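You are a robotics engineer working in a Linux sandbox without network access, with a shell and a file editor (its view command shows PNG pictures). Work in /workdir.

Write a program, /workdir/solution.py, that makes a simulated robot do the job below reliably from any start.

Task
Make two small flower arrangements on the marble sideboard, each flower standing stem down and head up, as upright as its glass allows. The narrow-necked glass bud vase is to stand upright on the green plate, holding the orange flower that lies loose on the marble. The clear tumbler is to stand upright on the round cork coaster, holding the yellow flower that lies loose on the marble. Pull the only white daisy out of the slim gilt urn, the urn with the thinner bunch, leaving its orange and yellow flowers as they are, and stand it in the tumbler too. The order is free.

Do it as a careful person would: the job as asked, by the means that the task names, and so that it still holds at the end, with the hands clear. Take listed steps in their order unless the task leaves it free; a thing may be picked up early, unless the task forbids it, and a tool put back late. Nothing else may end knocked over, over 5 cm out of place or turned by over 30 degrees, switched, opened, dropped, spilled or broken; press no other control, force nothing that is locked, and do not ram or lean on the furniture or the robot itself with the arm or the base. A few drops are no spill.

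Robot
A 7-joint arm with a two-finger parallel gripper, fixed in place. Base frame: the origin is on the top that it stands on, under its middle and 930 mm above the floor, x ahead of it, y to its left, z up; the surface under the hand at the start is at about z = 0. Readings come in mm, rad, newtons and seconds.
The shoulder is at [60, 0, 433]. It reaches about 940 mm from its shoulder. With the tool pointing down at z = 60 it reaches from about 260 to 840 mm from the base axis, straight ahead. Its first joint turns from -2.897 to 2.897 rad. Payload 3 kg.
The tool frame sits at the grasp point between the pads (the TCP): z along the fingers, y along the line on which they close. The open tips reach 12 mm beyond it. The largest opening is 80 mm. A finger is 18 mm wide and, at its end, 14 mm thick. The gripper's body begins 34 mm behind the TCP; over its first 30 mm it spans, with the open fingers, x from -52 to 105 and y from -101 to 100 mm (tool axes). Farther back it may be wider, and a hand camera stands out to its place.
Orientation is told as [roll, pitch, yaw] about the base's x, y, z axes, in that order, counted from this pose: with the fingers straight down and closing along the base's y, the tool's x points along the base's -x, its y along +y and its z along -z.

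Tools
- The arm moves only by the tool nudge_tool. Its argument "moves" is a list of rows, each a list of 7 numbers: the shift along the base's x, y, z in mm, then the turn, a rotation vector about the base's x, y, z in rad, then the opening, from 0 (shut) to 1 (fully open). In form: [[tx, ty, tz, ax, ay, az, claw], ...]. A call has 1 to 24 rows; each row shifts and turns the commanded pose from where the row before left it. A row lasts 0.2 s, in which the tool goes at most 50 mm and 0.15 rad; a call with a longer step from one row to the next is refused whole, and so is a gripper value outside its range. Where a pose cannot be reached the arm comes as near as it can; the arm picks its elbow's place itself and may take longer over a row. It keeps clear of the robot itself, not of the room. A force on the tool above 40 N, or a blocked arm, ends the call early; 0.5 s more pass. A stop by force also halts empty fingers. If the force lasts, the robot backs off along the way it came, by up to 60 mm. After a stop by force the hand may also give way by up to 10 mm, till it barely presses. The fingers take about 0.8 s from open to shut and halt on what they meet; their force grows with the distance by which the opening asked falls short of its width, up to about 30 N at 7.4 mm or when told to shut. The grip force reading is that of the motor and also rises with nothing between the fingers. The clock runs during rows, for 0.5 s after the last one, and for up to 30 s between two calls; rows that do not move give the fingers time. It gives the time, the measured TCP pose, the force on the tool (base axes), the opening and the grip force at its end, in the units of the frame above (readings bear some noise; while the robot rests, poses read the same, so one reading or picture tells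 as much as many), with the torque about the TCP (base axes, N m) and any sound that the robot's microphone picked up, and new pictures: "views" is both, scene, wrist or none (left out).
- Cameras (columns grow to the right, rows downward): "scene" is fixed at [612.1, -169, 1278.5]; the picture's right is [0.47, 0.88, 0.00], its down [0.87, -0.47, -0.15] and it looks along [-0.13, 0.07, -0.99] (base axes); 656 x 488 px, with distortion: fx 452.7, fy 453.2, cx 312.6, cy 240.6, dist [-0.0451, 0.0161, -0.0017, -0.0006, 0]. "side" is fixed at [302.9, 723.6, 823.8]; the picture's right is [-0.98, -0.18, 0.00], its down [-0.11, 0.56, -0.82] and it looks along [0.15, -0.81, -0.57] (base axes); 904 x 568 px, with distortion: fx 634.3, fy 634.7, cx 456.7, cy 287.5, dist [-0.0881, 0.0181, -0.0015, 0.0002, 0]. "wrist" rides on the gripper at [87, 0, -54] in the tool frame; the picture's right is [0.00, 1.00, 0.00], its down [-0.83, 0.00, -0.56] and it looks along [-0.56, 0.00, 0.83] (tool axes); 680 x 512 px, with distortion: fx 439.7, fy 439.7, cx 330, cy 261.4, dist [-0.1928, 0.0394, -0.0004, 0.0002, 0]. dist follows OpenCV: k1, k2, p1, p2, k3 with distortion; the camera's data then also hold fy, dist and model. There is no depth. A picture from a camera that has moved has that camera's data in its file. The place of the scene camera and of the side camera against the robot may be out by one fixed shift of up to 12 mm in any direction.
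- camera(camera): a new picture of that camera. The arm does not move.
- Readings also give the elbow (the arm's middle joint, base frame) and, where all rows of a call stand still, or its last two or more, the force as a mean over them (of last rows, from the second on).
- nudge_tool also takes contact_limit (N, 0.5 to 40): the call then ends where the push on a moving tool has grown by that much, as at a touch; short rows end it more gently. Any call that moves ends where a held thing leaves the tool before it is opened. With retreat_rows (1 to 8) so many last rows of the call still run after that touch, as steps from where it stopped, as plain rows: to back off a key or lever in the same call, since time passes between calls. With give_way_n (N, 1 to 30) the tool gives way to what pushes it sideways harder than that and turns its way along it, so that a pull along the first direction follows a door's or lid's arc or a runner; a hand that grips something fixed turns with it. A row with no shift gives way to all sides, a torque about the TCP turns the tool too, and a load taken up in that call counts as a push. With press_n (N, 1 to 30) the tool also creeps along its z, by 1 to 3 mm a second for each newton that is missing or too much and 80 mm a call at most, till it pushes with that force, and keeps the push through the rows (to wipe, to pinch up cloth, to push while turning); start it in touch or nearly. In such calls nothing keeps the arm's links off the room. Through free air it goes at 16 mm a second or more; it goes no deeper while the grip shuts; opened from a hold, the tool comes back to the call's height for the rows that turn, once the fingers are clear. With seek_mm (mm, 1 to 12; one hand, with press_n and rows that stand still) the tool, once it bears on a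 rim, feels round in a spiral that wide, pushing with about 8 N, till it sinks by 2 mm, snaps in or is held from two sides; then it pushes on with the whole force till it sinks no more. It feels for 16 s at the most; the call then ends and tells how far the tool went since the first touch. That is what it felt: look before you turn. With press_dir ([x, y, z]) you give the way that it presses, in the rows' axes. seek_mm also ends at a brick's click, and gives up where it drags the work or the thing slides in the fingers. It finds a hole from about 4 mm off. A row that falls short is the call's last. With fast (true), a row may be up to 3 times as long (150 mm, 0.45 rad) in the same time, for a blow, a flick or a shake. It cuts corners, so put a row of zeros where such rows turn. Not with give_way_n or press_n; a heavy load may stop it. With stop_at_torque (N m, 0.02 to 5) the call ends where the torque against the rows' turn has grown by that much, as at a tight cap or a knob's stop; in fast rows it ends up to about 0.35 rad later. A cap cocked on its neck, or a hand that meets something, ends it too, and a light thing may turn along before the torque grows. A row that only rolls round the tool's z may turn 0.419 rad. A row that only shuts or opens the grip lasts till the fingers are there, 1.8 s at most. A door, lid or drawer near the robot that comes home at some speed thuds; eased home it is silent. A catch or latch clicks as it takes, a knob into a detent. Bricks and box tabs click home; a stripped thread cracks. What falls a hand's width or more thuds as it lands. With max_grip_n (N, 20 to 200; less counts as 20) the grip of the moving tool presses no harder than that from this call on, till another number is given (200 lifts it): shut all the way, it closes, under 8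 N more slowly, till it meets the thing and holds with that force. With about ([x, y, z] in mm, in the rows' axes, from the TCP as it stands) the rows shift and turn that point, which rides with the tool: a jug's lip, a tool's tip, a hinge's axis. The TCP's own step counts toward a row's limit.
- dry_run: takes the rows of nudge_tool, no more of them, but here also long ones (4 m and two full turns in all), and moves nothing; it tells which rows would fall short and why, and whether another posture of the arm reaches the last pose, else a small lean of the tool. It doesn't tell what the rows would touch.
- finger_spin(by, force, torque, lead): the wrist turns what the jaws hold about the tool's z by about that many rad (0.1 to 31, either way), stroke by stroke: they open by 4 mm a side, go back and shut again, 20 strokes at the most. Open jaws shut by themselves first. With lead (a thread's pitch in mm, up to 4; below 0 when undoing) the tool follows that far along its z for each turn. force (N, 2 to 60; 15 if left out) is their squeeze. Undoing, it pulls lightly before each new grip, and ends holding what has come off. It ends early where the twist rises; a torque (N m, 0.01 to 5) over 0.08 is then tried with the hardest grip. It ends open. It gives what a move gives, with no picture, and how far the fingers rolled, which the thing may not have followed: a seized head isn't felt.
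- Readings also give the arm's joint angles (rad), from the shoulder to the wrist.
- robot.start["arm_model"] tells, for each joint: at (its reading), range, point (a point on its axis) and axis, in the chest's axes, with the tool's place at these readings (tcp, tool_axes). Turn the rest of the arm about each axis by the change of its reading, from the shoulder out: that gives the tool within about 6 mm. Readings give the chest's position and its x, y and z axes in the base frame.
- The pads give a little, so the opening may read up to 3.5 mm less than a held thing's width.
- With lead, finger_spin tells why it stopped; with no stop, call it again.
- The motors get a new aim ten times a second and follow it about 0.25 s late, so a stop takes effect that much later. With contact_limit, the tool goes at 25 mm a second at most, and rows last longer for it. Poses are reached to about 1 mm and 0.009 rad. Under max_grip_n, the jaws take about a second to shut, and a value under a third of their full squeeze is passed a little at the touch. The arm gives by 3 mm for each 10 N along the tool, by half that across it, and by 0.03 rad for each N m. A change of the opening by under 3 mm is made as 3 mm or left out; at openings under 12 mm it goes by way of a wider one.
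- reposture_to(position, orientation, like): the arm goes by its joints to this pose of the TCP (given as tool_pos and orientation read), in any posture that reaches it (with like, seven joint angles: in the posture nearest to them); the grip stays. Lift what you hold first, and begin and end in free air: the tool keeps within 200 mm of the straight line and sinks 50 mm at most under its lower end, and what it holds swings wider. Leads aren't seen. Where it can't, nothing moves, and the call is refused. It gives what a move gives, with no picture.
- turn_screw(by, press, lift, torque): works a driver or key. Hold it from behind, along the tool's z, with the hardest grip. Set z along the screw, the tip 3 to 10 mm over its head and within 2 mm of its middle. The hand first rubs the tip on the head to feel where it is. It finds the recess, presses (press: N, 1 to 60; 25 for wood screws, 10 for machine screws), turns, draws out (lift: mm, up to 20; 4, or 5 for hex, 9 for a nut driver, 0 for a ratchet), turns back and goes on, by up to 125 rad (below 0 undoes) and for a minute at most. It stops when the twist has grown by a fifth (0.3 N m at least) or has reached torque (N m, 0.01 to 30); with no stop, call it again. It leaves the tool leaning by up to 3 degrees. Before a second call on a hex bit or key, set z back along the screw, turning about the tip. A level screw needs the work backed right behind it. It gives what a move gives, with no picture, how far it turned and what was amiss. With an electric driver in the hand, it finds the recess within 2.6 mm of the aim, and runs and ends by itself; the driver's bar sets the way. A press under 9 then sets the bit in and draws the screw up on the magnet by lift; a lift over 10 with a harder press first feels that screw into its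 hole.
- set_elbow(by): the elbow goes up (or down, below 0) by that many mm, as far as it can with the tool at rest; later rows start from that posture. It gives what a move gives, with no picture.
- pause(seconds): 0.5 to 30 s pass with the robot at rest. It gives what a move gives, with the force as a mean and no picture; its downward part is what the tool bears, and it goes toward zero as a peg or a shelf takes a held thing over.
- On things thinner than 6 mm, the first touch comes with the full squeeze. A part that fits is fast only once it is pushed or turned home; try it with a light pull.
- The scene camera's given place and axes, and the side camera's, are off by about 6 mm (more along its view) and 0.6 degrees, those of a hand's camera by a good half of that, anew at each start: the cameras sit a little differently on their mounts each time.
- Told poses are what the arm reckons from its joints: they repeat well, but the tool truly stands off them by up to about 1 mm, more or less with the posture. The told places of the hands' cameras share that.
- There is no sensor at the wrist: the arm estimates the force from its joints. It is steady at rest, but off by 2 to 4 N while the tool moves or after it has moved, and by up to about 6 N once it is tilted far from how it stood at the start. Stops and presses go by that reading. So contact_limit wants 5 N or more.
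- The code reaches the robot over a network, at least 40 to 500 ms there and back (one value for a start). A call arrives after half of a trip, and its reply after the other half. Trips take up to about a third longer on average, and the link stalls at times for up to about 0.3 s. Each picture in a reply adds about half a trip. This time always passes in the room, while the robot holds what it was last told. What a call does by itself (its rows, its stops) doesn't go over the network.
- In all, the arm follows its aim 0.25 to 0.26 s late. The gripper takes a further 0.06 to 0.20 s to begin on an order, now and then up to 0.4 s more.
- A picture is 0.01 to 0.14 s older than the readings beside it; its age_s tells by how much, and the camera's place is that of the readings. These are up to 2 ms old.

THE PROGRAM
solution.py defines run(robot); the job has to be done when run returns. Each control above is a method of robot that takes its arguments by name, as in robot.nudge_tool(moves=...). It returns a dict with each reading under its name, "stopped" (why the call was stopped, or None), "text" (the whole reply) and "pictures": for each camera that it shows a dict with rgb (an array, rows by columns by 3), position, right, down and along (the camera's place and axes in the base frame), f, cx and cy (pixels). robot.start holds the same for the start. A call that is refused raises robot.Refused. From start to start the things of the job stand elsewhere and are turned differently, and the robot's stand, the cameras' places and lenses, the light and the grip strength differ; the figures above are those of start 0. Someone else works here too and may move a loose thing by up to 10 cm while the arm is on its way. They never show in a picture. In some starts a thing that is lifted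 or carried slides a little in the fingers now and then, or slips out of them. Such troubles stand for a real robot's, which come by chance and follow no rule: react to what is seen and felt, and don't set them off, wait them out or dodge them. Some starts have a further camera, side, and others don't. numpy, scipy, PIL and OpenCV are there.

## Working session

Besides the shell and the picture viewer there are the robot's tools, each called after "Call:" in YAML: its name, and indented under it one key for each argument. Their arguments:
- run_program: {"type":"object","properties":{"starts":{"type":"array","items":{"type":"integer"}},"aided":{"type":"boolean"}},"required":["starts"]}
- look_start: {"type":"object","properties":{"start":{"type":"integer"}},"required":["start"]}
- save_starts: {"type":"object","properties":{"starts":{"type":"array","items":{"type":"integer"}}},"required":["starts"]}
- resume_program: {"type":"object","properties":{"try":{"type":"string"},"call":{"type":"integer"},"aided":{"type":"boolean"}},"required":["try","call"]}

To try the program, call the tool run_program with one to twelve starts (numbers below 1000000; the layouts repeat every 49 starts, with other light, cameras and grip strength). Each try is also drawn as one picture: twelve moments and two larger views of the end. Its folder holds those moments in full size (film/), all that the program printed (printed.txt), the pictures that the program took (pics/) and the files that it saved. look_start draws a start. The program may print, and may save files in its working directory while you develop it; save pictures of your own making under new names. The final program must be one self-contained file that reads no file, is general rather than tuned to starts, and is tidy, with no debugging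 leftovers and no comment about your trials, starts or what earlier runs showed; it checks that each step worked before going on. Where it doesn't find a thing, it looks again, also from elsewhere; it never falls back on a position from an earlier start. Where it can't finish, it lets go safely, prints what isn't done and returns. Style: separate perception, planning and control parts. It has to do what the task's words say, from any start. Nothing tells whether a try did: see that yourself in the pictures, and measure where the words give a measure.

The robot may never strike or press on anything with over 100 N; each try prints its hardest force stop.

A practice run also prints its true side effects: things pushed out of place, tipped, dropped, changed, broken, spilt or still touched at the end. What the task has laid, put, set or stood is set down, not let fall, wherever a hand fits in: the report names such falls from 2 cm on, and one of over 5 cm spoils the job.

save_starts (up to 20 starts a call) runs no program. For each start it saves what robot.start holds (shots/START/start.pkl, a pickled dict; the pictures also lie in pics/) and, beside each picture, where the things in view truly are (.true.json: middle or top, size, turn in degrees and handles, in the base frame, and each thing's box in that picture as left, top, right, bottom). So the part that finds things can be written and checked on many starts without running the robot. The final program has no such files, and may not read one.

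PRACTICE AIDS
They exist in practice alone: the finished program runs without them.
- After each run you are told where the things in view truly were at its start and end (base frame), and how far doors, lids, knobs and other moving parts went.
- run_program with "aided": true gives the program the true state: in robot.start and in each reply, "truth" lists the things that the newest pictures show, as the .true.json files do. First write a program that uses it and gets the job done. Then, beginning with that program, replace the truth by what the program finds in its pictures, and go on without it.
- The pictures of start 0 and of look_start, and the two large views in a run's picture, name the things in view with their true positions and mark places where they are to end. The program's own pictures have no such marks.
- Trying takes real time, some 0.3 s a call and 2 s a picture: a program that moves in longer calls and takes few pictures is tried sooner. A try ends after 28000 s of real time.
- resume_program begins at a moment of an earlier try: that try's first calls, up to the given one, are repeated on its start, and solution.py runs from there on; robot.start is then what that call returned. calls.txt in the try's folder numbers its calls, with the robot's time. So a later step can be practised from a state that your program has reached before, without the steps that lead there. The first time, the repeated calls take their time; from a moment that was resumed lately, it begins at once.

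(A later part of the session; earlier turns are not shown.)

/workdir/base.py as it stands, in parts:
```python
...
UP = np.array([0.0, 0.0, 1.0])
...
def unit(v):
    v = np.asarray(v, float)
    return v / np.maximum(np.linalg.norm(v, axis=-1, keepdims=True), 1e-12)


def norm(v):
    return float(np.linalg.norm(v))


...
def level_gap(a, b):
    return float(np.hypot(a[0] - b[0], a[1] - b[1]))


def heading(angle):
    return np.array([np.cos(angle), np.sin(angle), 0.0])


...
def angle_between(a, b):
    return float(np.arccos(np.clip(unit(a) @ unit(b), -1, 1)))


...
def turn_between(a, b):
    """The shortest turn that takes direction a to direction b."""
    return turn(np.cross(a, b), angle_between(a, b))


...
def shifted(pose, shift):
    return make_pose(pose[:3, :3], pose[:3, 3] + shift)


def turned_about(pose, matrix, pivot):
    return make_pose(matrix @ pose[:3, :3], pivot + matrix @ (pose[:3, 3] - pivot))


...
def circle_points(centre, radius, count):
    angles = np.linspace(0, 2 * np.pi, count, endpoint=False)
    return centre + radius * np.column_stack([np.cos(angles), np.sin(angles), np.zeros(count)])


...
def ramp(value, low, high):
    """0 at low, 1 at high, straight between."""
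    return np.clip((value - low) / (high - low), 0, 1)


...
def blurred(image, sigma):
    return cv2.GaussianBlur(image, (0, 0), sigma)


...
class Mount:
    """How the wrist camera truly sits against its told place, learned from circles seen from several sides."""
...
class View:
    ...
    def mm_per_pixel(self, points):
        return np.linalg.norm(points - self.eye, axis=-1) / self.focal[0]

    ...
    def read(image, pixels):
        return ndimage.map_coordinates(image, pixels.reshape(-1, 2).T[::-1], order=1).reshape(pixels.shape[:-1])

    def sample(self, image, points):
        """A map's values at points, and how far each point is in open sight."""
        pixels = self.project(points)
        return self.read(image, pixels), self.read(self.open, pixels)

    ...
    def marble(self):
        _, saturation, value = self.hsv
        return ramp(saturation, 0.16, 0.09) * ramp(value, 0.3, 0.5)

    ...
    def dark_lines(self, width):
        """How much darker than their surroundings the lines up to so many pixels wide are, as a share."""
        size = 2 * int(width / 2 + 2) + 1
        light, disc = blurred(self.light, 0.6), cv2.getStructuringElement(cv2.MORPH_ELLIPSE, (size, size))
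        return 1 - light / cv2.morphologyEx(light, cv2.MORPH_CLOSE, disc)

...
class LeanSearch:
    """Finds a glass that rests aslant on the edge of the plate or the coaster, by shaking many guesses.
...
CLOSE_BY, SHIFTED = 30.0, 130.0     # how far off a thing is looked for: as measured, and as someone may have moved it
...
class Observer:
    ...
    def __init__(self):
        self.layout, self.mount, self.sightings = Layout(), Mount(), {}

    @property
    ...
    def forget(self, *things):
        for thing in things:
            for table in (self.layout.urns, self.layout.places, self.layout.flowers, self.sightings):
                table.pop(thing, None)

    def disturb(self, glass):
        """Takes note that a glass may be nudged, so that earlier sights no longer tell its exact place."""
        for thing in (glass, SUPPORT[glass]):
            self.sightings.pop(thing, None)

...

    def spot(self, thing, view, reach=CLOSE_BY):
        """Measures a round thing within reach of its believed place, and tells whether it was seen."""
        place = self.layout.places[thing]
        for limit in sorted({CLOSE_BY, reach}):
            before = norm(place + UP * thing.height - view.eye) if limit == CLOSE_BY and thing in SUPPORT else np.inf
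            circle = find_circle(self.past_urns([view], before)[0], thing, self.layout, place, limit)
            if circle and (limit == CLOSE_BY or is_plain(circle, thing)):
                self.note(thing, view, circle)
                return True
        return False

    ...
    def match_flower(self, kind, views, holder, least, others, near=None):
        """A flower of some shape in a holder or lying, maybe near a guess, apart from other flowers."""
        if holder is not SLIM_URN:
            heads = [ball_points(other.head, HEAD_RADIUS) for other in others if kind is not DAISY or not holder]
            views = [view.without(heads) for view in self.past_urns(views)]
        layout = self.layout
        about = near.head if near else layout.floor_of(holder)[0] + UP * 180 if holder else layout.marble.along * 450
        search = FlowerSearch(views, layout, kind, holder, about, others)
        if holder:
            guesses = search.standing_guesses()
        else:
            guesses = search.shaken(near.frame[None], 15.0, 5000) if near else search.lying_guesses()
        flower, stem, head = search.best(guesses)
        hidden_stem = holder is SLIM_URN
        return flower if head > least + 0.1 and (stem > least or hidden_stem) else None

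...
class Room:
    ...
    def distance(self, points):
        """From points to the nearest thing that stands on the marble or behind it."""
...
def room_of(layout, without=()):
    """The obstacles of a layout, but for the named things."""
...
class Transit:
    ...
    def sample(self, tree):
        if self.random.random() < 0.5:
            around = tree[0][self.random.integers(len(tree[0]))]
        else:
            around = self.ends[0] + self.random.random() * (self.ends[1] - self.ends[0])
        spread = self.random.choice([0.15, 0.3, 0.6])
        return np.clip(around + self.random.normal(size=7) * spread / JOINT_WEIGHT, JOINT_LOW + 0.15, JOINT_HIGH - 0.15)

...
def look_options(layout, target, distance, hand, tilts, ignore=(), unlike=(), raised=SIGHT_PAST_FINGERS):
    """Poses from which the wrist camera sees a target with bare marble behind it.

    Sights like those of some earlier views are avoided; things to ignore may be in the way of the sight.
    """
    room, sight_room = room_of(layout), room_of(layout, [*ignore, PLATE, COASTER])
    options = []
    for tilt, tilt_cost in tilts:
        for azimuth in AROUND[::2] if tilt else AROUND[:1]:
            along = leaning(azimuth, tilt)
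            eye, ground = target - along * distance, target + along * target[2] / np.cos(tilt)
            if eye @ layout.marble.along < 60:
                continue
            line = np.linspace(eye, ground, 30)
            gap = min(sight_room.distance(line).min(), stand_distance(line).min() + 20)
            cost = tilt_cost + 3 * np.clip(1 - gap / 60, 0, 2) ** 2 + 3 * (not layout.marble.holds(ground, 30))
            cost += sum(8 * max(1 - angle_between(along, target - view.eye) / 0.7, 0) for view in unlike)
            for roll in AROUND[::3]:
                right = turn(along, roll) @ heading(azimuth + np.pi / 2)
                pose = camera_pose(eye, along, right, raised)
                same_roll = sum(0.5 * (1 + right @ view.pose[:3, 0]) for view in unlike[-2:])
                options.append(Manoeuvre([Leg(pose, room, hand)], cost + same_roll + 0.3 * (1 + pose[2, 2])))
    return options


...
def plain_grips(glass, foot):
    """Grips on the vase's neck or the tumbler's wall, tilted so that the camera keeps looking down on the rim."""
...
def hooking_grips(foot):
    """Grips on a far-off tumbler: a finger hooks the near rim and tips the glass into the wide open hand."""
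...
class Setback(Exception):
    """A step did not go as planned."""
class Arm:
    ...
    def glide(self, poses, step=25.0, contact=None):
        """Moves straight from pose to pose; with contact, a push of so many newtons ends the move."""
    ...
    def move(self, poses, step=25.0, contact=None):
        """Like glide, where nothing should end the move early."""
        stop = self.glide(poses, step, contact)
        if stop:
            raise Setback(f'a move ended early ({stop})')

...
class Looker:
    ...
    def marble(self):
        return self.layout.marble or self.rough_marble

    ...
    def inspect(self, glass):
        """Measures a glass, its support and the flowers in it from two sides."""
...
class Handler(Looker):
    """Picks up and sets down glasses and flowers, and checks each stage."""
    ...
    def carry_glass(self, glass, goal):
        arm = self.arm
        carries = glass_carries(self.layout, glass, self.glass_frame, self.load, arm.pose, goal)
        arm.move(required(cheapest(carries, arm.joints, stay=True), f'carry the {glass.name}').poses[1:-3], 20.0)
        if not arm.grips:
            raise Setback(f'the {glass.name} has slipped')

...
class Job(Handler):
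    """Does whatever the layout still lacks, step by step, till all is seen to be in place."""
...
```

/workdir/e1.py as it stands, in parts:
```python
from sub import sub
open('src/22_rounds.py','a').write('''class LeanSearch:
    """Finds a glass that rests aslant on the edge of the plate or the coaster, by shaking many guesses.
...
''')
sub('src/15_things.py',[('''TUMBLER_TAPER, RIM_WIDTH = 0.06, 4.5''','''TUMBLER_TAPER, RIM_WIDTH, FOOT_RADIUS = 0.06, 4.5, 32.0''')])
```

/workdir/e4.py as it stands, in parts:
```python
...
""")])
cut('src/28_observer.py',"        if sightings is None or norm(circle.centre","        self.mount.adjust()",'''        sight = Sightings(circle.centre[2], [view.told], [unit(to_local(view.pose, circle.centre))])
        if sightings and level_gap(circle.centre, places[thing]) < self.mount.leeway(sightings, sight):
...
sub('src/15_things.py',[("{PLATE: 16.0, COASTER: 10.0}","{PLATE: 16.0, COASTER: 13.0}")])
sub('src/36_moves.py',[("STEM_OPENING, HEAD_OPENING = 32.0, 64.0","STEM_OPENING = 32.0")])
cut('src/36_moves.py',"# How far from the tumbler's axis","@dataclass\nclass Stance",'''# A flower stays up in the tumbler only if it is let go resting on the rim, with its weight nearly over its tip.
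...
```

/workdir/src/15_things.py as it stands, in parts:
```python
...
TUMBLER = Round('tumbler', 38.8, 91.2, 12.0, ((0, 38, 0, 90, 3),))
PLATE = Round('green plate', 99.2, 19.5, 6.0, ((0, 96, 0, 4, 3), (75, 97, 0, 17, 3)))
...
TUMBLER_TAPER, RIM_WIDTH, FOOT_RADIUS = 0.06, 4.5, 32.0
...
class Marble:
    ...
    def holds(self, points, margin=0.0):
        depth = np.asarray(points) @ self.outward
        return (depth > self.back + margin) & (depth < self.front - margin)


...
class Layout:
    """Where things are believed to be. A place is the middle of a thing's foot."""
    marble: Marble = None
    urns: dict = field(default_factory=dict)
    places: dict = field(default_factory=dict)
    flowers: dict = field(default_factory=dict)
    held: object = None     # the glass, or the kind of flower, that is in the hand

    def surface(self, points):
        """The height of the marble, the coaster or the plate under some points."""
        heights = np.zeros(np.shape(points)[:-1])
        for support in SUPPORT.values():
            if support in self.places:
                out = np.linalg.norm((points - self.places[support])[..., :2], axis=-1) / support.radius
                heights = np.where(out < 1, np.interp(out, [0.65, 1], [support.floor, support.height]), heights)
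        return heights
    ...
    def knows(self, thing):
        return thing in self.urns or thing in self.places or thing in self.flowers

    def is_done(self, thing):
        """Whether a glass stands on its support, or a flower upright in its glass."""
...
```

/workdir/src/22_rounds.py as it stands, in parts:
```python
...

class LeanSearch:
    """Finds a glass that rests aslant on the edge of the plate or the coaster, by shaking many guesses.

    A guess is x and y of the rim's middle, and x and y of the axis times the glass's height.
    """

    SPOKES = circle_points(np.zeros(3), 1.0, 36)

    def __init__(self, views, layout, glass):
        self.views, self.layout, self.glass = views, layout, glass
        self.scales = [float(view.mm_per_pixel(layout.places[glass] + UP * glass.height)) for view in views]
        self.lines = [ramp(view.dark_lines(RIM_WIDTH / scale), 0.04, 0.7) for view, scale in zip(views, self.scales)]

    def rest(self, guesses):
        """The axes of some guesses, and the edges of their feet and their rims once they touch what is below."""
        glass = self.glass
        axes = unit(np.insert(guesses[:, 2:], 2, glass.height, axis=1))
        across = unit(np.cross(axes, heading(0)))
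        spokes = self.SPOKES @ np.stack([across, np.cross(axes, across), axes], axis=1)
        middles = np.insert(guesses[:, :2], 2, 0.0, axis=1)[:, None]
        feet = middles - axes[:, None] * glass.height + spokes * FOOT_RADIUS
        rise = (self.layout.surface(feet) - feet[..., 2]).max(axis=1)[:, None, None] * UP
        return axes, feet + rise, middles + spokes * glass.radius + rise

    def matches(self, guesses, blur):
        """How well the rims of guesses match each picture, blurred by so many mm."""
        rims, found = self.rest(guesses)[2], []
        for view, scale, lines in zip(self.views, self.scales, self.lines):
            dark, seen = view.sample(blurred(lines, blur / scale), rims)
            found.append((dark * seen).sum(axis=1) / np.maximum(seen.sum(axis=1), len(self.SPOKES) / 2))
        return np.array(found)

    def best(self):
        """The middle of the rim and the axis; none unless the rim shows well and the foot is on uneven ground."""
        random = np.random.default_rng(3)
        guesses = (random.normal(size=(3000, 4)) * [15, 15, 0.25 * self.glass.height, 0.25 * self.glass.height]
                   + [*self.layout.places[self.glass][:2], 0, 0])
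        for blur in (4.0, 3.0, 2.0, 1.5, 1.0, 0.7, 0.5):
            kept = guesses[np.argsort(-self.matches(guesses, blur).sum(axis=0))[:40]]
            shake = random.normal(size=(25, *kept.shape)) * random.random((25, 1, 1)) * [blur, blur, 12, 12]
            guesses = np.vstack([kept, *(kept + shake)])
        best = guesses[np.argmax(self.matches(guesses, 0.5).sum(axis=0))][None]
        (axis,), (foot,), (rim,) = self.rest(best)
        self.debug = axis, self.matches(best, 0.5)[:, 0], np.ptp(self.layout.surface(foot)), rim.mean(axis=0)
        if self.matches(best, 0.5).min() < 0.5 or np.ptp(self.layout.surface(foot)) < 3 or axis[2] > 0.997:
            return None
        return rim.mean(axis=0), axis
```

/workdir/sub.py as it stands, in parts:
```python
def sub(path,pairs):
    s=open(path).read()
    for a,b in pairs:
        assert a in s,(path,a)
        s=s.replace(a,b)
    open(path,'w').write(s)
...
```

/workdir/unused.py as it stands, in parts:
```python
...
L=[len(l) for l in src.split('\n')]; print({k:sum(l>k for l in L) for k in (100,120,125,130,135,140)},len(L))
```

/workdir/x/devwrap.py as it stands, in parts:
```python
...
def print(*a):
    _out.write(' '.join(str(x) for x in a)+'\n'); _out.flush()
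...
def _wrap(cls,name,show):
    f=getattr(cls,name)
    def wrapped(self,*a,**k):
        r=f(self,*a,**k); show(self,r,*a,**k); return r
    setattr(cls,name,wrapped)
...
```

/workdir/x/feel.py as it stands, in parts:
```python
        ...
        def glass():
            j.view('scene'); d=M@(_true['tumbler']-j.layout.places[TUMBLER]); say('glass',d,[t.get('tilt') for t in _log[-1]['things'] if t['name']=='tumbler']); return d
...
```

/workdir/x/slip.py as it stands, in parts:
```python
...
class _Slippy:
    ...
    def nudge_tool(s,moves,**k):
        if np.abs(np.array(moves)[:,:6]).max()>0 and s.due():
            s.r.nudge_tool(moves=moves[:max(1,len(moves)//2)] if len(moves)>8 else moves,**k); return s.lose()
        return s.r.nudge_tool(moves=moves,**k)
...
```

```bash
cd /workdir && python3 - <<'EOF'
from sub import sub
s=open('src/22_rounds.py').read()
i=s.index('class LeanSearch')
s=s[:i]+'''class LeanSearch:
    """Finds the tumbler where it rests aslant on the edge of the plate, by shaking many guesses.

    A guess is x and y of the rim's middle, and x and y of the axis times the tumbler's height.
    """

    SPOKES = circle_points(np.zeros(3), 1.0, 36)
    LEAST_LEAN, LEAST_MATCH = 0.14, 0.35

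    def __init__(self, views, layout):
        self.views, self.layout = views, layout
        self.scales = [float(view.mm_per_pixel(layout.places[TUMBLER] + UP * TUMBLER.height)) for view in views]
        self.lines = [ramp(view.dark_lines(RIM_WIDTH / scale), 0.04, 0.7) for view, scale in zip(views, self.scales)]

    def rest(self, guesses):
        """The axes of some guesses, and their rims once their feet touch what is below."""
        axes = unit(np.insert(guesses[:, 2:], 2, TUMBLER.height, axis=1))
        across = unit(np.cross(axes, heading(0)))
        spokes = self.SPOKES @ np.stack([across, np.cross(axes, across), axes], axis=1)
        middles = np.insert(guesses[:, :2], 2, 0.0, axis=1)[:, None]
        feet = middles - axes[:, None] * TUMBLER.height + spokes * FOOT_RADIUS
        rise = (self.layout.surface(feet) - feet[..., 2]).max(axis=1)[:, None, None] * UP
        return axes, middles + spokes * TUMBLER.radius + rise

    def matches(self, guesses, blur):
        """How well the rims of guesses match each picture, blurred by so many mm."""
        rims, found = self.rest(guesses)[1], []
        for view, scale, lines in zip(self.views, self.scales, self.lines):
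            dark, seen = view.sample(blurred(lines, blur / scale), rims)
            found.append((dark * seen).sum(axis=1) / np.maximum(seen.sum(axis=1), len(self.SPOKES) / 2))
        return np.array(found)

    def best(self):
        """The middle of the rim and the axis; none unless the rim shows in all pictures, and clearly aslant."""
        random = np.random.default_rng(3)
        guesses = random.normal(size=(3000, 4)) * [15, 15, 23, 23] + [*self.layout.places[TUMBLER][:2], 0, 0]
        for blur in (4.0, 3.0, 2.0, 1.5, 1.0, 0.7, 0.5):
            kept = guesses[np.argsort(-self.matches(guesses, blur).sum(axis=0))[:40]]
            shake = random.normal(size=(25, *kept.shape)) * random.random((25, 1, 1)) * [blur, blur, 12, 12]
            guesses = np.vstack([kept, *(kept + shake)])
        best = guesses[np.argmax(self.matches(guesses, 0.5).sum(axis=0))][None]
        (axis,), (rim,) = self.rest(best)
        if self.matches(best, 0.5).min() < self.LEAST_MATCH or angle_between(axis, UP) < self.LEAST_LEAN:
            return None
        return rim.mean(axis=0), axis


'''
open('src/22_rounds.py','w').write(s)
EOF
tail -c 200 src/22_rounds.py | cat -A | tail -5; head -3 src/24_flowers.py; ls runs | tail -30; grep -n "tumbler" runs/043_start1009/printed.txt | head -20; ls runs/043_start1009 runs/043_start1009/pics | head -80
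```

```text
        if self.matches(best, 0.5).min() < self.LEAST_MATCH or angle_between(axis, UP) < self.LEAST_LEAN:$
            return None$
        return rim.mean(axis=0), axis$
$
$
# =============================================================================
# Perception: flowers
# =============================================================================
041_start103
041_start104
041_start105
041_start106
041_start107
041_start108
041_start109
041_start110
041_start111
042_start112
042_start113
042_start114
042_start115
042_start116
042_start117
043_start1000
043_start1001
043_start1002
043_start1003
043_start1004
043_start1005
043_start1006
043_start1007
043_start1008
043_start1009
043_start1010
043_start1011
044_start1009
045_start1009
046_start1009
1:Setback: the tumbler has moved.
3:Setback: the tumbler is not where it was.
4:Setback: the tumbler is not where it was.
5:Setback: the tumbler is not where it was.
6:Setback: the tumbler is not where it was.
7:Setback: the tumbler is not where it was.
8:Setback: the tumbler is not where it was.
9:Setback: the tumbler is not where it was.
10:Setback: the tumbler is not where it was.
11:Setback: the tumbler is not where it was.
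12:Setback: the tumbler is not where it was.
13:Setback: the tumbler is not where it was.
14:Setback: the tumbler is not where it was.
15:Setback: the tumbler is not where it was.
16:Setback: the tumbler is not where it was.
17:Setback: the tumbler is not where it was.
18:Setback: the tumbler is not where it was.
19:Setback: the tumbler is not where it was.
20:Not done: the tumbler does not stand upright on the cork coaster; the white daisy does not stand upright in the tumbler; the yellow flower does not stand upright in the tumbler.
runs/043_start1009:
calls.txt
film
film.png
pics
printed.txt
solution.py

runs/043_start1009/pics:
000_scene.json
000_scene.png
000_side.json
000_side.png
000_wrist.json
000_wrist.png
001_scene.json
001_scene.png
006_wrist.json
006_wrist.png
007_scene.json
007_scene.png
009_wrist.json
009_wrist.png
016_wrist.json
016_wrist.png
018_wrist.json
018_wrist.png
027_wrist.json
027_wrist.png
032_wrist.json
032_wrist.png
037_wrist.json
037_wrist.png
043_wrist.json
043_wrist.png
047_wrist.json
047_wrist.png
049_wrist.json
049_wrist.png
052_wrist.json
052_wrist.png
064_wrist.json
064_wrist.png
065_scene.json
065_scene.png
067_wrist.json
067_wrist.png
072_wrist.json
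072_wrist.png
075_wrist.json
075_wrist.png
079_wrist.json
079_wrist.png
081_wrist.json
081_wrist.png
085_wrist.json
085_wrist.png
090_wrist.json
090_wrist.png
091_scene.json
091_scene.png
093_wrist.json
093_wrist.png
098_wrist.json
098_wrist.png
100_wrist.json
100_wrist.png
104_wrist.json
104_wrist.png
106_wrist.json
106_wrist.png
110_wrist.json
110_wrist.png
115_wrist.json
115_wrist.png
116_scene.json
116_scene.png
118_wrist.json
118_wrist.png
122_wrist.json
```

```bash
cd /workdir && python3 - <<'EOF'
from sub import sub
sub('src/15_things.py',[("""    flowers: dict = field(default_factory=dict)
    held: object""","""    flowers: dict = field(default_factory=dict)
    leans: dict = field(default_factory=dict)   # the axis of a glass that rests aslant; its place is under its rim
    held: object""")])
sub('src/28_observer.py',[
("""        self.layout, self.mount, self.sightings = Layout(), Mount(), {}
""","""        self.layout, self.mount = Layout(), Mount()
        self.sightings, self.close_views = {}, {}   # of each round thing, since it was last touched
"""),
("""        for thing in things:
            for table in (self.layout.urns, self.layout.places, self.layout.flowers, self.sightings):
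                table.pop(thing, None)
""","""        layout = self.layout
        for table in (layout.urns, layout.places, layout.flowers, layout.leans, self.sightings, self.close_views):
            for thing in things:
                table.pop(thing, None)
"""),
("""        place = self.layout.places[thing]
        for limit in sorted({CLOSE_BY, reach}):
""","""        if thing is TUMBLER and self.spot_aslant(view):
            return True
        place = self.layout.places[thing]
        for limit in sorted({CLOSE_BY, reach}):
"""),
("""    def spot(self, thing, view, reach=CLOSE_BY):
""","""    def spot_aslant(self, view):
        \"\"\"Measures the tumbler if the last close views show it aslant on the plate's edge, and tells if they do.\"\"\"
        layout, place = self.layout, self.layout.places[TUMBLER]
        layout.leans.pop(TUMBLER, None)
        by_plate = layout.knows(PLATE) and level_gap(place, layout.places[PLATE]) < PLATE.radius + TUMBLER.height
        if not by_plate or layout.is_done(TUMBLER) or view.mm_per_pixel(place) > 1.1:
            return False
        views = self.close_views[TUMBLER] = self.close_views.get(TUMBLER, [])[-2:] + [view]
        found = LeanSearch(views, layout).best() if len(views) > 1 else None
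        if found:
            rim, layout.leans[TUMBLER] = found
            layout.places[TUMBLER] = rim - UP * TUMBLER.height
            self.disturb(TUMBLER)
        return found is not None

    def spot(self, thing, view, reach=CLOSE_BY):
"""),
])
sub('src/36_moves.py',[
("""    options = []
    for grip in [*plain_grips(glass, foot), *(hooking_grips(foot) if glass is TUMBLER and not contents else ())]:
        open_hand""","""    lean, options = turn_between(UP, layout.leans.get(glass, UP)), []
    for grip in [*plain_grips(glass, foot), *(hooking_grips(foot) if glass is TUMBLER and not contents else ())]:
        grip.poses = [turned_about(pose, lean, foot + UP * glass.height) for pose in grip.poses]
        open_hand""")])
EOF
cat > x/edge.py <<'EOF'

# experiment: the tumbler is let go over the plate's edge
_place=Handler.place_glass; _once=[]
def _edge(self,glass):
    if glass is TUMBLER and not _once:
        _once.append(1); L=self.layout; rng=np.random.default_rng(int(abs(self.arm.robot.start['pictures']['scene']['position'][0])*10))
        room=room_of(L,[PLATE,TUMBLER]); opts=[]
        for _ in range(200):
            r=rng.uniform(80,125); g=L.places[PLATE]+heading(rng.uniform(0,6.28))*r
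            if room.distance(g+UP*50)>110 and room.distance(g+UP*250)>130 and 330<norm(g)<760 and L.marble.holds(g,120): break
        print('# edge radius',r); self.carry_glass(glass,g); self.arm.move([shifted(self.arm.pose,-UP*12)],6.0)
        self.arm.robot.nudge_tool(moves=[[0.]*6+[0.5]]*5,views='none'); self.arm.glide([shifted(self.arm.pose,UP*1)]) if 0 else None
        self.arm.reading=self.arm.robot.nudge_tool(moves=[[0,0,15,0,0,0,0.5]]*4+[[0.]*7]*5,views='none')
        raise Setback('induced')
    _place(self,glass)
_edge.__name__='place_glass'
Handler.place_glass=_edge
_wrap(LeanSearch,'best',lambda s,r: print('      lean',len(s.views),r and (r[0],round(np.degrees(angle_between(r[1],UP)),1)),[(t['centre'],t.get('tilt')) for t in _log[-1]['things'] if t['name']=='tumbler' and 'centre' in t]))
_ns=Job.next_step
def _next(self):
    if _once and self.layout.is_done(TUMBLER) and TUMBLER in self.inspected: return None
    return _ns(self)
Job.next_step=_next
_place2=Handler.lower_glass
def _lower(self,glass):
    _place2(self,glass)
    if glass is TUMBLER: self.inspect(glass)
Handler.lower_glass=_lower
MOST_STEPS=12
EOF
./build.sh x/edge.py && python3 unused.py; python3 -c "
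import base as B,numpy as np
print(B.turn_between(B.UP,B.UP))"
```

```text
once: ['numpy']
{100: 242, 120: 0, 125: 0, 130: 0, 135: 0, 140: 0} 2631
[[1. 0. 0.]
 [0. 1. 0.]
 [0. 0. 1.]]
```

Call:
run_program:
  starts: [1,2,3,4,5,6,7,8]
  aided: true

```text
start 1: the program ran to its end; ended at 166 s after 100 calls; force stops 0; side effects: none; picture: runs/047_start1/film.png
truly, at the start (base frame, mm): spare silk marigold middle [480.0, -16.0, 13.0], turned 180.0 degrees; bud vase top [487.0, -188.0, 12.0], turned 88.0 degrees; bud vase middle [487.0, -188.0, 75.0], turned 88.0 degrees; side plate top [712.0, -17.0, 6.0], turned 103.0 degrees; tumbler middle [902.0, -102.0, 46.0], turned -102.0 degrees; coaster top [691.0, -234.0, 6.0], turned 20.0 degrees; silk daisy middle [238.0, -235.0, 319.0], turned -180.0 degrees; tumbler top [902.0, -102.0, 12.0], turned -102.0 degrees; spare silk marigold middle [360.0, -16.0, 13.0], turned 180.0 degrees; silk marigold middle [323.0, -192.0, 289.0], turned -180.0 degrees; silk marigold middle [250.0, -178.0, 278.0], turned 180.0 degrees; silk marigold middle [343.0, -226.0, 288.0], turned 180.0 degrees; silk marigold middle [276.0, -180.0, 251.0], turned 180.0 degrees; silk marigold middle [350.0, -216.0, 251.0], turned 180.0 degrees; silk marigold middle [223.0, -184.0, 252.0], turned 179.0 degrees; silk marigold middle [353.0, -293.0, 282.0], turned -180.0 degrees
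truly, at the end (base frame, mm): spare silk marigold middle [480.0, -16.0, 13.0], turned 180.0 degrees; bud vase middle [487.0, -188.0, 75.0], turned 88.0 degrees; side plate top [712.0, -17.0, 6.0], turned 103.0 degrees; tumbler middle [691.0, -236.0, 52.0], turned -131.0 degrees; coaster top [691.0, -234.0, 6.0], turned 20.0 degrees; silk daisy middle [238.0, -235.0, 319.0], turned -180.0 degrees; tumbler top [691.0, -236.0, 18.0], turned -131.0 degrees; spare silk marigold middle [360.0, -16.0, 13.0], turned 180.0 degrees; silk marigold middle [323.0, -192.0, 289.0], turned -180.0 degrees; silk marigold middle [250.0, -178.0, 278.0], turned 180.0 degrees; silk marigold middle [343.0, -226.0, 288.0], turned 180.0 degrees; silk marigold middle [195.0, -233.0, 287.0], turned -180.0 degrees; silk marigold middle [276.0, -180.0, 251.0], turned 180.0 degrees; silk marigold middle [353.0, -293.0, 282.0], turned -180.0 degrees
truly, parts that move: silver drawer slides from 0 (shut) to 400 (open) mm: 0 at the start, 0 to 0 on the way, 0 at the end; drawer key turns from 0 (shut) to 90 (open) degrees: -0 at the start, -0 to -0 on the way, -0 at the end; silver drawer ring turns from 0 (shut) to 120 (open) degrees: 0 at the start, 0 to 0 on the way, 0 at the end

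start 2: the program ran to its end; ended at 556 s after 261 calls; force stops 0; side effects: tumbler tipped; picture: runs/047_start2/film.png
truly, at the start (base frame, mm): spare silk marigold middle [364.0, -315.0, 13.0], turned 135.0 degrees; bud vase top [245.0, -445.0, 12.0], turned 155.0 degrees; bud vase middle [245.0, -445.0, 75.0], turned 155.0 degrees; side plate top [588.0, -462.0, 6.0], turned 44.0 degrees; tumbler middle [509.0, -668.0, 46.0], turned -55.0 degrees; coaster top [366.0, -622.0, 6.0], turned 179.0 degrees; silk daisy middle [38.0, -299.0, 319.0], turned 135.0 degrees; tumbler top [509.0, -668.0, 12.0], turned -55.0 degrees; spare silk marigold middle [279.0, -230.0, 13.0], turned 135.0 degrees
truly, at the end (base frame, mm): spare silk marigold middle [587.0, -462.0, 133.0], turned 93.0 degrees; bud vase top [589.0, -464.0, 18.0], turned 106.0 degrees; bud vase middle [589.0, -464.0, 81.0], turned 106.0 degrees; side plate top [588.0, -462.0, 6.0], turned 44.0 degrees; tumbler middle [432.0, -563.0, 37.0], turned -57.0 degrees; coaster top [341.0, -646.0, 6.0], turned 177.0 degrees; silk daisy middle [38.0, -299.0, 319.0], turned 135.0 degrees; tumbler top [460.0, -544.0, 35.0], turned -57.0 degrees; spare silk marigold middle [279.0, -230.0, 13.0], turned 135.0 degrees; silk marigold middle [128.0, -329.0, 289.0], turned 135.0 degrees; silk marigold middle [118.0, -367.0, 288.0], turned 135.0 degrees; silk marigold middle [87.0, -268.0, 278.0], turned 135.0 degrees; silk marigold middle [9.0, -267.0, 287.0], turned 135.0 degrees; silk marigold middle [78.0, -421.0, 282.0], turned 135.0 degrees; silk marigold middle [104.0, -287.0, 251.0], turned 135.0 degrees; silk marigold middle [35.0, -434.0, 285.0], turned 135.0 degrees
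truly, parts that move: silver drawer slides from 0 (shut) to 400 (open) mm: 0 at the start, 0 to 0 on the way, 0 at the end; drawer key turns from 0 (shut) to 90 (open) degrees: -0 at the start, -0 to -0 on the way, -0 at the end; silver drawer ring turns from 0 (shut) to 120 (open) degrees: 0 at the start, 0 to 0 on the way, 0 at the end

start 3: the program ran to its end; ended at 206 s after 98 calls; force stops 0; side effects: none; picture: runs/047_start3/film.png
truly, at the start (base frame, mm): spare silk marigold middle [380.0, -16.0, 13.0], turned 180.0 degrees; bud vase middle [331.0, -206.0, 75.0], turned 82.0 degrees; side plate top [704.0, 35.0, 6.0], turned -15.0 degrees; tumbler middle [846.0, -238.0, 46.0], turned 128.0 degrees; coaster top [474.0, -234.0, 6.0], turned -150.0 degrees; silk daisy middle [138.0, -235.0, 319.0], turned -180.0 degrees; tumbler top [846.0, -238.0, 12.0], turned 128.0 degrees; spare silk marigold middle [260.0, -16.0, 13.0], turned 180.0 degrees; silk marigold middle [243.0, -226.0, 288.0], turned 180.0 degrees; silk marigold middle [223.0, -192.0, 289.0], turned -180.0 degrees; silk marigold middle [253.0, -293.0, 282.0], turned -180.0 degrees; silk marigold middle [250.0, -216.0, 251.0], turned 180.0 degrees; silk marigold middle [253.0, -261.0, 251.0], turned -180.0 degrees; silk marigold middle [150.0, -178.0, 278.0], turned 180.0 degrees; silk marigold middle [231.0, -332.0, 285.0], turned 180.0 degrees; silk marigold middle [176.0, -180.0, 251.0], turned 180.0 degrees
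truly, at the end (base frame, mm): spare silk marigold middle [380.0, -16.0, 13.0], turned 180.0 degrees; bud vase middle [331.0, -206.0, 75.0], turned 82.0 degrees; side plate top [704.0, 35.0, 6.0], turned -15.0 degrees; tumbler middle [475.0, -234.0, 52.0], turned 20.0 degrees; coaster top [474.0, -234.0, 6.0], turned -150.0 degrees; silk daisy middle [138.0, -235.0, 319.0], turned -180.0 degrees; tumbler top [475.0, -234.0, 18.0], turned 20.0 degrees; spare silk marigold middle [260.0, -16.0, 13.0], turned 180.0 degrees; silk marigold middle [223.0, -192.0, 289.0], turned -180.0 degrees; silk marigold middle [243.0, -226.0, 288.0], turned 180.0 degrees; silk marigold middle [150.0, -178.0, 278.0], turned 180.0 degrees; silk marigold middle [253.0, -293.0, 282.0], turned -180.0 degrees
truly, parts that move: silver drawer slides from 0 (shut) to 400 (open) mm: 0 at the start, 0 to 0 on the way, 0 at the end; drawer key turns from 0 (shut) to 90 (open) degrees: -0 at the start, -0 to -0 on the way, -0 at the end

start 4: the program ran to its end; ended at 585 s after 279 calls; force stops 0; side effects: tumbler tipped; picture: runs/047_start4/film.png
truly, at the start (base frame, mm): spare silk marigold middle [380.0, -16.0, 13.0], turned 180.0 degrees; bud vase top [341.0, -200.0, 12.0], turned 145.0 degrees; bud vase middle [341.0, -200.0, 75.0], turned 145.0 degrees; side plate top [629.0, 14.0, 6.0], turned 80.0 degrees; tumbler middle [851.0, -24.0, 46.0], turned -92.0 degrees; coaster top [820.0, -184.0, 6.0], turned 4.0 degrees; silk daisy middle [138.0, -235.0, 319.0], turned -180.0 degrees; tumbler top [851.0, -24.0, 12.0], turned -92.0 degrees; spare silk marigold middle [260.0, -16.0, 13.0], turned 180.0 degrees; silk marigold middle [223.0, -192.0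, 289.0], turned -180.0 degrees; silk marigold middle [243.0, -226.0, 288.0], turned 180.0 degrees; silk marigold middle [250.0, -216.0, 251.0], turned 180.0 degrees; silk marigold middle [253.0, -293.0, 282.0], turned -180.0 degrees; silk marigold middle [150.0, -178.0, 278.0], turned 180.0 degrees; silk marigold middle [253.0, -261.0, 251.0], turned -180.0 degrees; silk marigold middle [176.0, -180.0, 251.0], turned 180.0 degrees
truly, at the end (base frame, mm): spare silk marigold middle [627.0, 14.0, 133.0], turned 18.0 degrees; bud vase top [630.0, 13.0, 18.0], turned 68.0 degrees; bud vase middle [630.0, 13.0, 81.0], turned 68.0 degrees; side plate top [629.0, 14.0, 6.0], turned 80.0 degrees; tumbler middle [808.0, -8.0, 38.0], turned -99.0 degrees; coaster top [820.0, -184.0, 6.0], turned 4.0 degrees; silk daisy middle [138.0, -235.0, 319.0], turned -180.0 degrees; tumbler top [775.0, -3.0, 36.0], turned -99.0 degrees; spare silk marigold middle [260.0, -16.0, 13.0], turned 180.0 degrees; silk marigold middle [223.0, -192.0, 289.0], turned -180.0 degrees; silk marigold middle [243.0, -226.0, 288.0], turned 180.0 degrees; silk marigold middle [150.0, -178.0, 278.0], turned 180.0 degrees; silk marigold middle [253.0, -293.0, 282.0], turned -180.0 degrees
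truly, parts that move: silver drawer slides from 0 (shut) to 400 (open) mm: 0 at the start, 0 to 0 on the way, 0 at the end; drawer key turns from 0 (shut) to 90 (open) degrees: -0 at the start, -0 to -0 on the way, -0 at the end; silver drawer ring turns from 0 (shut) to 120 (open) degrees: 0 at the start, 0 to 0 on the way, 0 at the end

start 5: the program ran to its end; ended at 187 s after 85 calls; force stops 0; side effects: none; picture: runs/047_start5/film.png
truly, at the start (base frame, mm): spare silk marigold middle [328.0, -351.0, 13.0], turned 135.0 degrees; bud vase top [182.0, -450.0, 12.0], turned 45.0 degrees; bud vase middle [182.0, -450.0, 75.0], turned 45.0 degrees; side plate top [508.0, -469.0, 6.0], turned -180.0 degrees; tumbler middle [473.0, -733.0, 46.0], turned -154.0 degrees; coaster top [281.0, -595.0, 6.0], turned 95.0 degrees; silk daisy middle [3.0, -335.0, 319.0], turned 135.0 degrees; tumbler top [473.0, -733.0, 12.0], turned -154.0 degrees; spare silk marigold middle [243.0, -266.0, 13.0], turned 135.0 degrees; silk marigold middle [83.0, -402.0, 288.0], turned 135.0 degrees; silk marigold middle [43.0, -456.0, 282.0], turned 135.0 degrees; silk marigold middle [92.0, -364.0, 289.0], turned 135.0 degrees; silk marigold middle [-1.0, -469.0, 285.0], turned 135.0 degrees; silk marigold middle [65.0, -434.0, 251.0], turned 135.0 degrees; silk marigold middle [95.0, -401.0, 251.0], turned 135.0 degrees; silk marigold middle [51.0, -303.0, 278.0], turned 135.0 degrees
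truly, at the end (base frame, mm): spare silk marigold middle [328.0, -351.0, 13.0], turned 135.0 degrees; bud vase top [182.0, -450.0, 12.0], turned 45.0 degrees; bud vase middle [182.0, -450.0, 75.0], turned 45.0 degrees; side plate top [508.0, -469.0, 6.0], turned -180.0 degrees; tumbler middle [284.0, -594.0, 52.0], turned 171.0 degrees; coaster top [281.0, -595.0, 6.0], turned 95.0 degrees; silk daisy middle [3.0, -335.0, 319.0], turned 135.0 degrees; tumbler top [284.0, -594.0, 18.0], turned 171.0 degrees; spare silk marigold middle [243.0, -266.0, 13.0], turned 135.0 degrees; silk marigold middle [92.0, -364.0, 289.0], turned 135.0 degrees; silk marigold middle [51.0, -303.0, 278.0], turned 135.0 degrees; silk marigold middle [83.0, -402.0, 288.0], turned 135.0 degrees; silk marigold middle [-26.0, -303.0, 287.0], turned 135.0 degrees; silk marigold middle [69.0, -322.0, 251.0], turned 135.0 degrees; silk marigold middle [43.0, -456.0, 282.0], turned 135.0 degrees
truly, parts that move: silver drawer slides from 0 (shut) to 400 (open) mm: 0 at the start, 0 to 0 on the way, 0 at the end; drawer key turns from 0 (shut) to 90 (open) degrees: -0 at the start, -0 to -0 on the way, -0 at the end

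start 6: the program ran to its end; ended at 178 s after 95 calls; force stops 0; side effects: none; picture: runs/047_start6/film.png
truly, at the start (base frame, mm): spare silk marigold middle [480.0, 34.0, 13.0], turned 180.0 degrees; bud vase top [587.0, 76.0, 12.0], turned -27.0 degrees; bud vase middle [587.0, 76.0, 75.0], turned -27.0 degrees; side plate top [817.0, 95.0, 6.0], turned 100.0 degrees; tumbler middle [777.0, -186.0, 46.0], turned 105.0 degrees; coaster top [658.0, -102.0, 6.0], turned -99.0 degrees; silk daisy middle [238.0, -185.0, 319.0], turned -180.0 degrees; tumbler top [777.0, -186.0, 12.0], turned 105.0 degrees; spare silk marigold middle [360.0, 34.0, 13.0], turned 180.0 degrees; silk marigold middle [323.0, -142.0, 289.0], turned -180.0 degrees; silk marigold middle [343.0, -176.0, 288.0], turned 180.0 degrees; silk marigold middle [250.0, -128.0, 278.0], turned 180.0 degrees; silk marigold middle [353.0, -242.0, 282.0], turned -180.0 degrees; silk marigold middle [350.0, -166.0, 251.0], turned 180.0 degrees; silk marigold middle [276.0, -129.0, 251.0], turned -180.0 degrees; silk marigold middle [353.0, -211.0, 251.0], turned -180.0 degrees
truly, at the end (base frame, mm): spare silk marigold middle [480.0, 34.0, 13.0], turned 180.0 degrees; bud vase top [587.0, 76.0, 12.0], turned -27.0 degrees; bud vase middle [587.0, 76.0, 75.0], turned -27.0 degrees; side plate top [817.0, 95.0, 6.0], turned 100.0 degrees; tumbler middle [657.0, -100.0, 52.0], turned 133.0 degrees; coaster top [658.0, -102.0, 6.0], turned -99.0 degrees; silk daisy middle [238.0, -185.0, 319.0], turned -180.0 degrees; tumbler top [657.0, -100.0, 18.0], turned 133.0 degrees; spare silk marigold middle [360.0, 34.0, 13.0], turned 180.0 degrees; silk marigold middle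 [323.0, -142.0, 289.0], turned -180.0 degrees; silk marigold middle [343.0, -176.0, 288.0], turned 180.0 degrees; silk marigold middle [250.0, -128.0, 278.0], turned 180.0 degrees; silk marigold middle [196.0, -183.0, 287.0], turned -180.0 degrees; silk marigold middle [353.0, -242.0, 282.0], turned -180.0 degrees; silk marigold middle [276.0, -129.0, 251.0], turned -180.0 degrees; silk marigold middle [331.0, -282.0, 285.0], turned 180.0 degrees
truly, parts that move: silver drawer slides from 0 (shut) to 400 (open) mm: 0 at the start, 0 to 0 on the way, 0 at the end; drawer key turns from 0 (shut) to 90 (open) degrees: -0 at the start, -0 to -0 on the way, -0 at the end

start 7: the program ran to its end; ended at 132 s after 74 calls; force stops 0; side effects: none; picture: runs/047_start7/film.png
truly, at the start (base frame, mm): spare silk marigold middle [328.0, -351.0, 13.0], turned 135.0 degrees; bud vase top [176.0, -457.0, 12.0], turned 62.0 degrees; bud vase middle [176.0, -457.0, 75.0], turned 62.0 degrees; side plate top [603.0, -508.0, 6.0], turned -127.0 degrees; tumbler middle [503.0, -714.0, 46.0], turned 149.0 degrees; coaster top [331.0, -618.0, 6.0], turned -98.0 degrees; silk daisy middle [3.0, -335.0, 319.0], turned 135.0 degrees; tumbler top [503.0, -714.0, 12.0], turned 149.0 degrees; spare silk marigold middle [243.0, -266.0, 13.0], turned 135.0 degrees; silk marigold middle [92.0, -364.0, 289.0], turned 135.0 degrees; silk marigold middle [83.0, -402.0, 288.0], turned 135.0 degrees; silk marigold middle [51.0, -303.0, 278.0], turned 135.0 degrees; silk marigold middle [43.0, -456.0, 282.0], turned 135.0 degrees; silk marigold middle [95.0, -401.0, 251.0], turned 135.0 degrees; silk marigold middle [69.0, -322.0, 251.0], turned 135.0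 degrees; silk marigold middle [65.0, -434.0, 251.0], turned 135.0 degrees
truly, at the end (base frame, mm): spare silk marigold middle [328.0, -351.0, 13.0], turned 135.0 degrees; bud vase top [176.0, -457.0, 12.0], turned 62.0 degrees; bud vase middle [176.0, -457.0, 75.0], turned 62.0 degrees; side plate top [603.0, -508.0, 6.0], turned -127.0 degrees; tumbler middle [332.0, -619.0, 52.0], turned 149.0 degrees; coaster top [331.0, -618.0, 6.0], turned -98.0 degrees; silk daisy middle [3.0, -335.0, 319.0], turned 135.0 degrees; tumbler top [332.0, -619.0, 18.0], turned 149.0 degrees; spare silk marigold middle [243.0, -266.0, 13.0], turned 135.0 degrees; silk marigold middle [92.0, -364.0, 289.0], turned 135.0 degrees; silk marigold middle [51.0, -303.0, 278.0], turned 135.0 degrees; silk marigold middle [83.0, -402.0, 288.0], turned 135.0 degrees; silk marigold middle [-26.0, -303.0, 287.0], turned 135.0 degrees; silk marigold middle [69.0, -322.0, 251.0], turned 135.0 degrees; silk marigold middle [43.0, -456.0, 282.0], turned 135.0 degrees
truly, parts that move: silver drawer slides from 0 (shut) to 400 (open) mm: 0 at the start, 0 to 0 on the way, 0 at the end; drawer key turns from 0 (shut) to 90 (open) degrees: -0 at the start, -0 to -0 on the way, -0 at the end; silver drawer ring turns from 0 (shut) to 120 (open) degrees: 0 at the start, 0 to 0 on the way, 0 at the end

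start 8: the program ran to its end; ended at 433 s after 195 calls; force stops 0; side effects: none; picture: runs/047_start8/film.png
truly, at the start (base frame, mm): spare silk marigold middle [430.0, -16.0, 13.0], turned 180.0 degrees; bud vase top [472.0, -219.0, 12.0], turned -27.0 degrees; bud vase middle [472.0, -219.0, 75.0], turned -27.0 degrees; side plate top [792.0, 7.0, 6.0], turned 19.0 degrees; tumbler middle [891.0, -203.0, 46.0], turned -79.0 degrees; coaster top [697.0, -196.0, 6.0], turned 103.0 degrees; silk daisy middle [188.0, -235.0, 319.0], turned -180.0 degrees; spare silk marigold middle [310.0, -16.0, 13.0], turned 180.0 degrees; silk marigold middle [293.0, -226.0, 288.0], turned 180.0 degrees; silk marigold middle [303.0, -293.0, 282.0], turned -180.0 degrees; silk marigold middle [281.0, -332.0, 285.0], turned 180.0 degrees; silk marigold middle [273.0, -192.0, 289.0], turned -180.0 degrees; silk marigold middle [227.0, -357.0, 288.0], turned 180.0 degrees; silk marigold middle [303.0, -261.0, 251.0], turned -180.0 degrees; silk marigold middle [299.0, -319.0, 254.0], turned -180.0 degrees; silk marigold middle [168.0, -334.0, 283.0], turned -180.0 degrees
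truly, at the end (base frame, mm): spare silk marigold middle [430.0, -16.0, 13.0], turned 180.0 degrees; bud vase top [786.0, -21.0, 18.0], turned -105.0 degrees; bud vase middle [786.0, -21.0, 81.0], turned -105.0 degrees; side plate top [792.0, 7.0, 6.0], turned 19.0 degrees; tumbler middle [696.0, -195.0, 52.0], turned -96.0 degrees; coaster top [697.0, -196.0, 6.0], turned 103.0 degrees; silk daisy middle [188.0, -235.0, 319.0], turned -180.0 degrees; tumbler top [696.0, -195.0, 18.0], turned -96.0 degrees; spare silk marigold middle [310.0, -16.0, 13.0], turned 180.0 degrees; silk marigold middle [273.0, -192.0, 289.0], turned -180.0 degrees; silk marigold middle [293.0, -226.0, 288.0], turned 180.0 degrees; silk marigold middle [200.0, -178.0, 278.0], turned 180.0 degrees; silk marigold middle [303.0, -293.0, 282.0], turned -180.0 degrees
truly, parts that move: silver drawer slides from 0 (shut) to 400 (open) mm: 0 at the start, 0 to 0 on the way, 0 at the end; drawer key turns from 0 (shut) to 90 (open) degrees: -0 at the start, -0 to -0 on the way, -0 at the end; silver drawer ring turns from 0 (shut) to 120 (open) degrees: 0 at the start, 0 to 0 on the way, 0 at the end
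```

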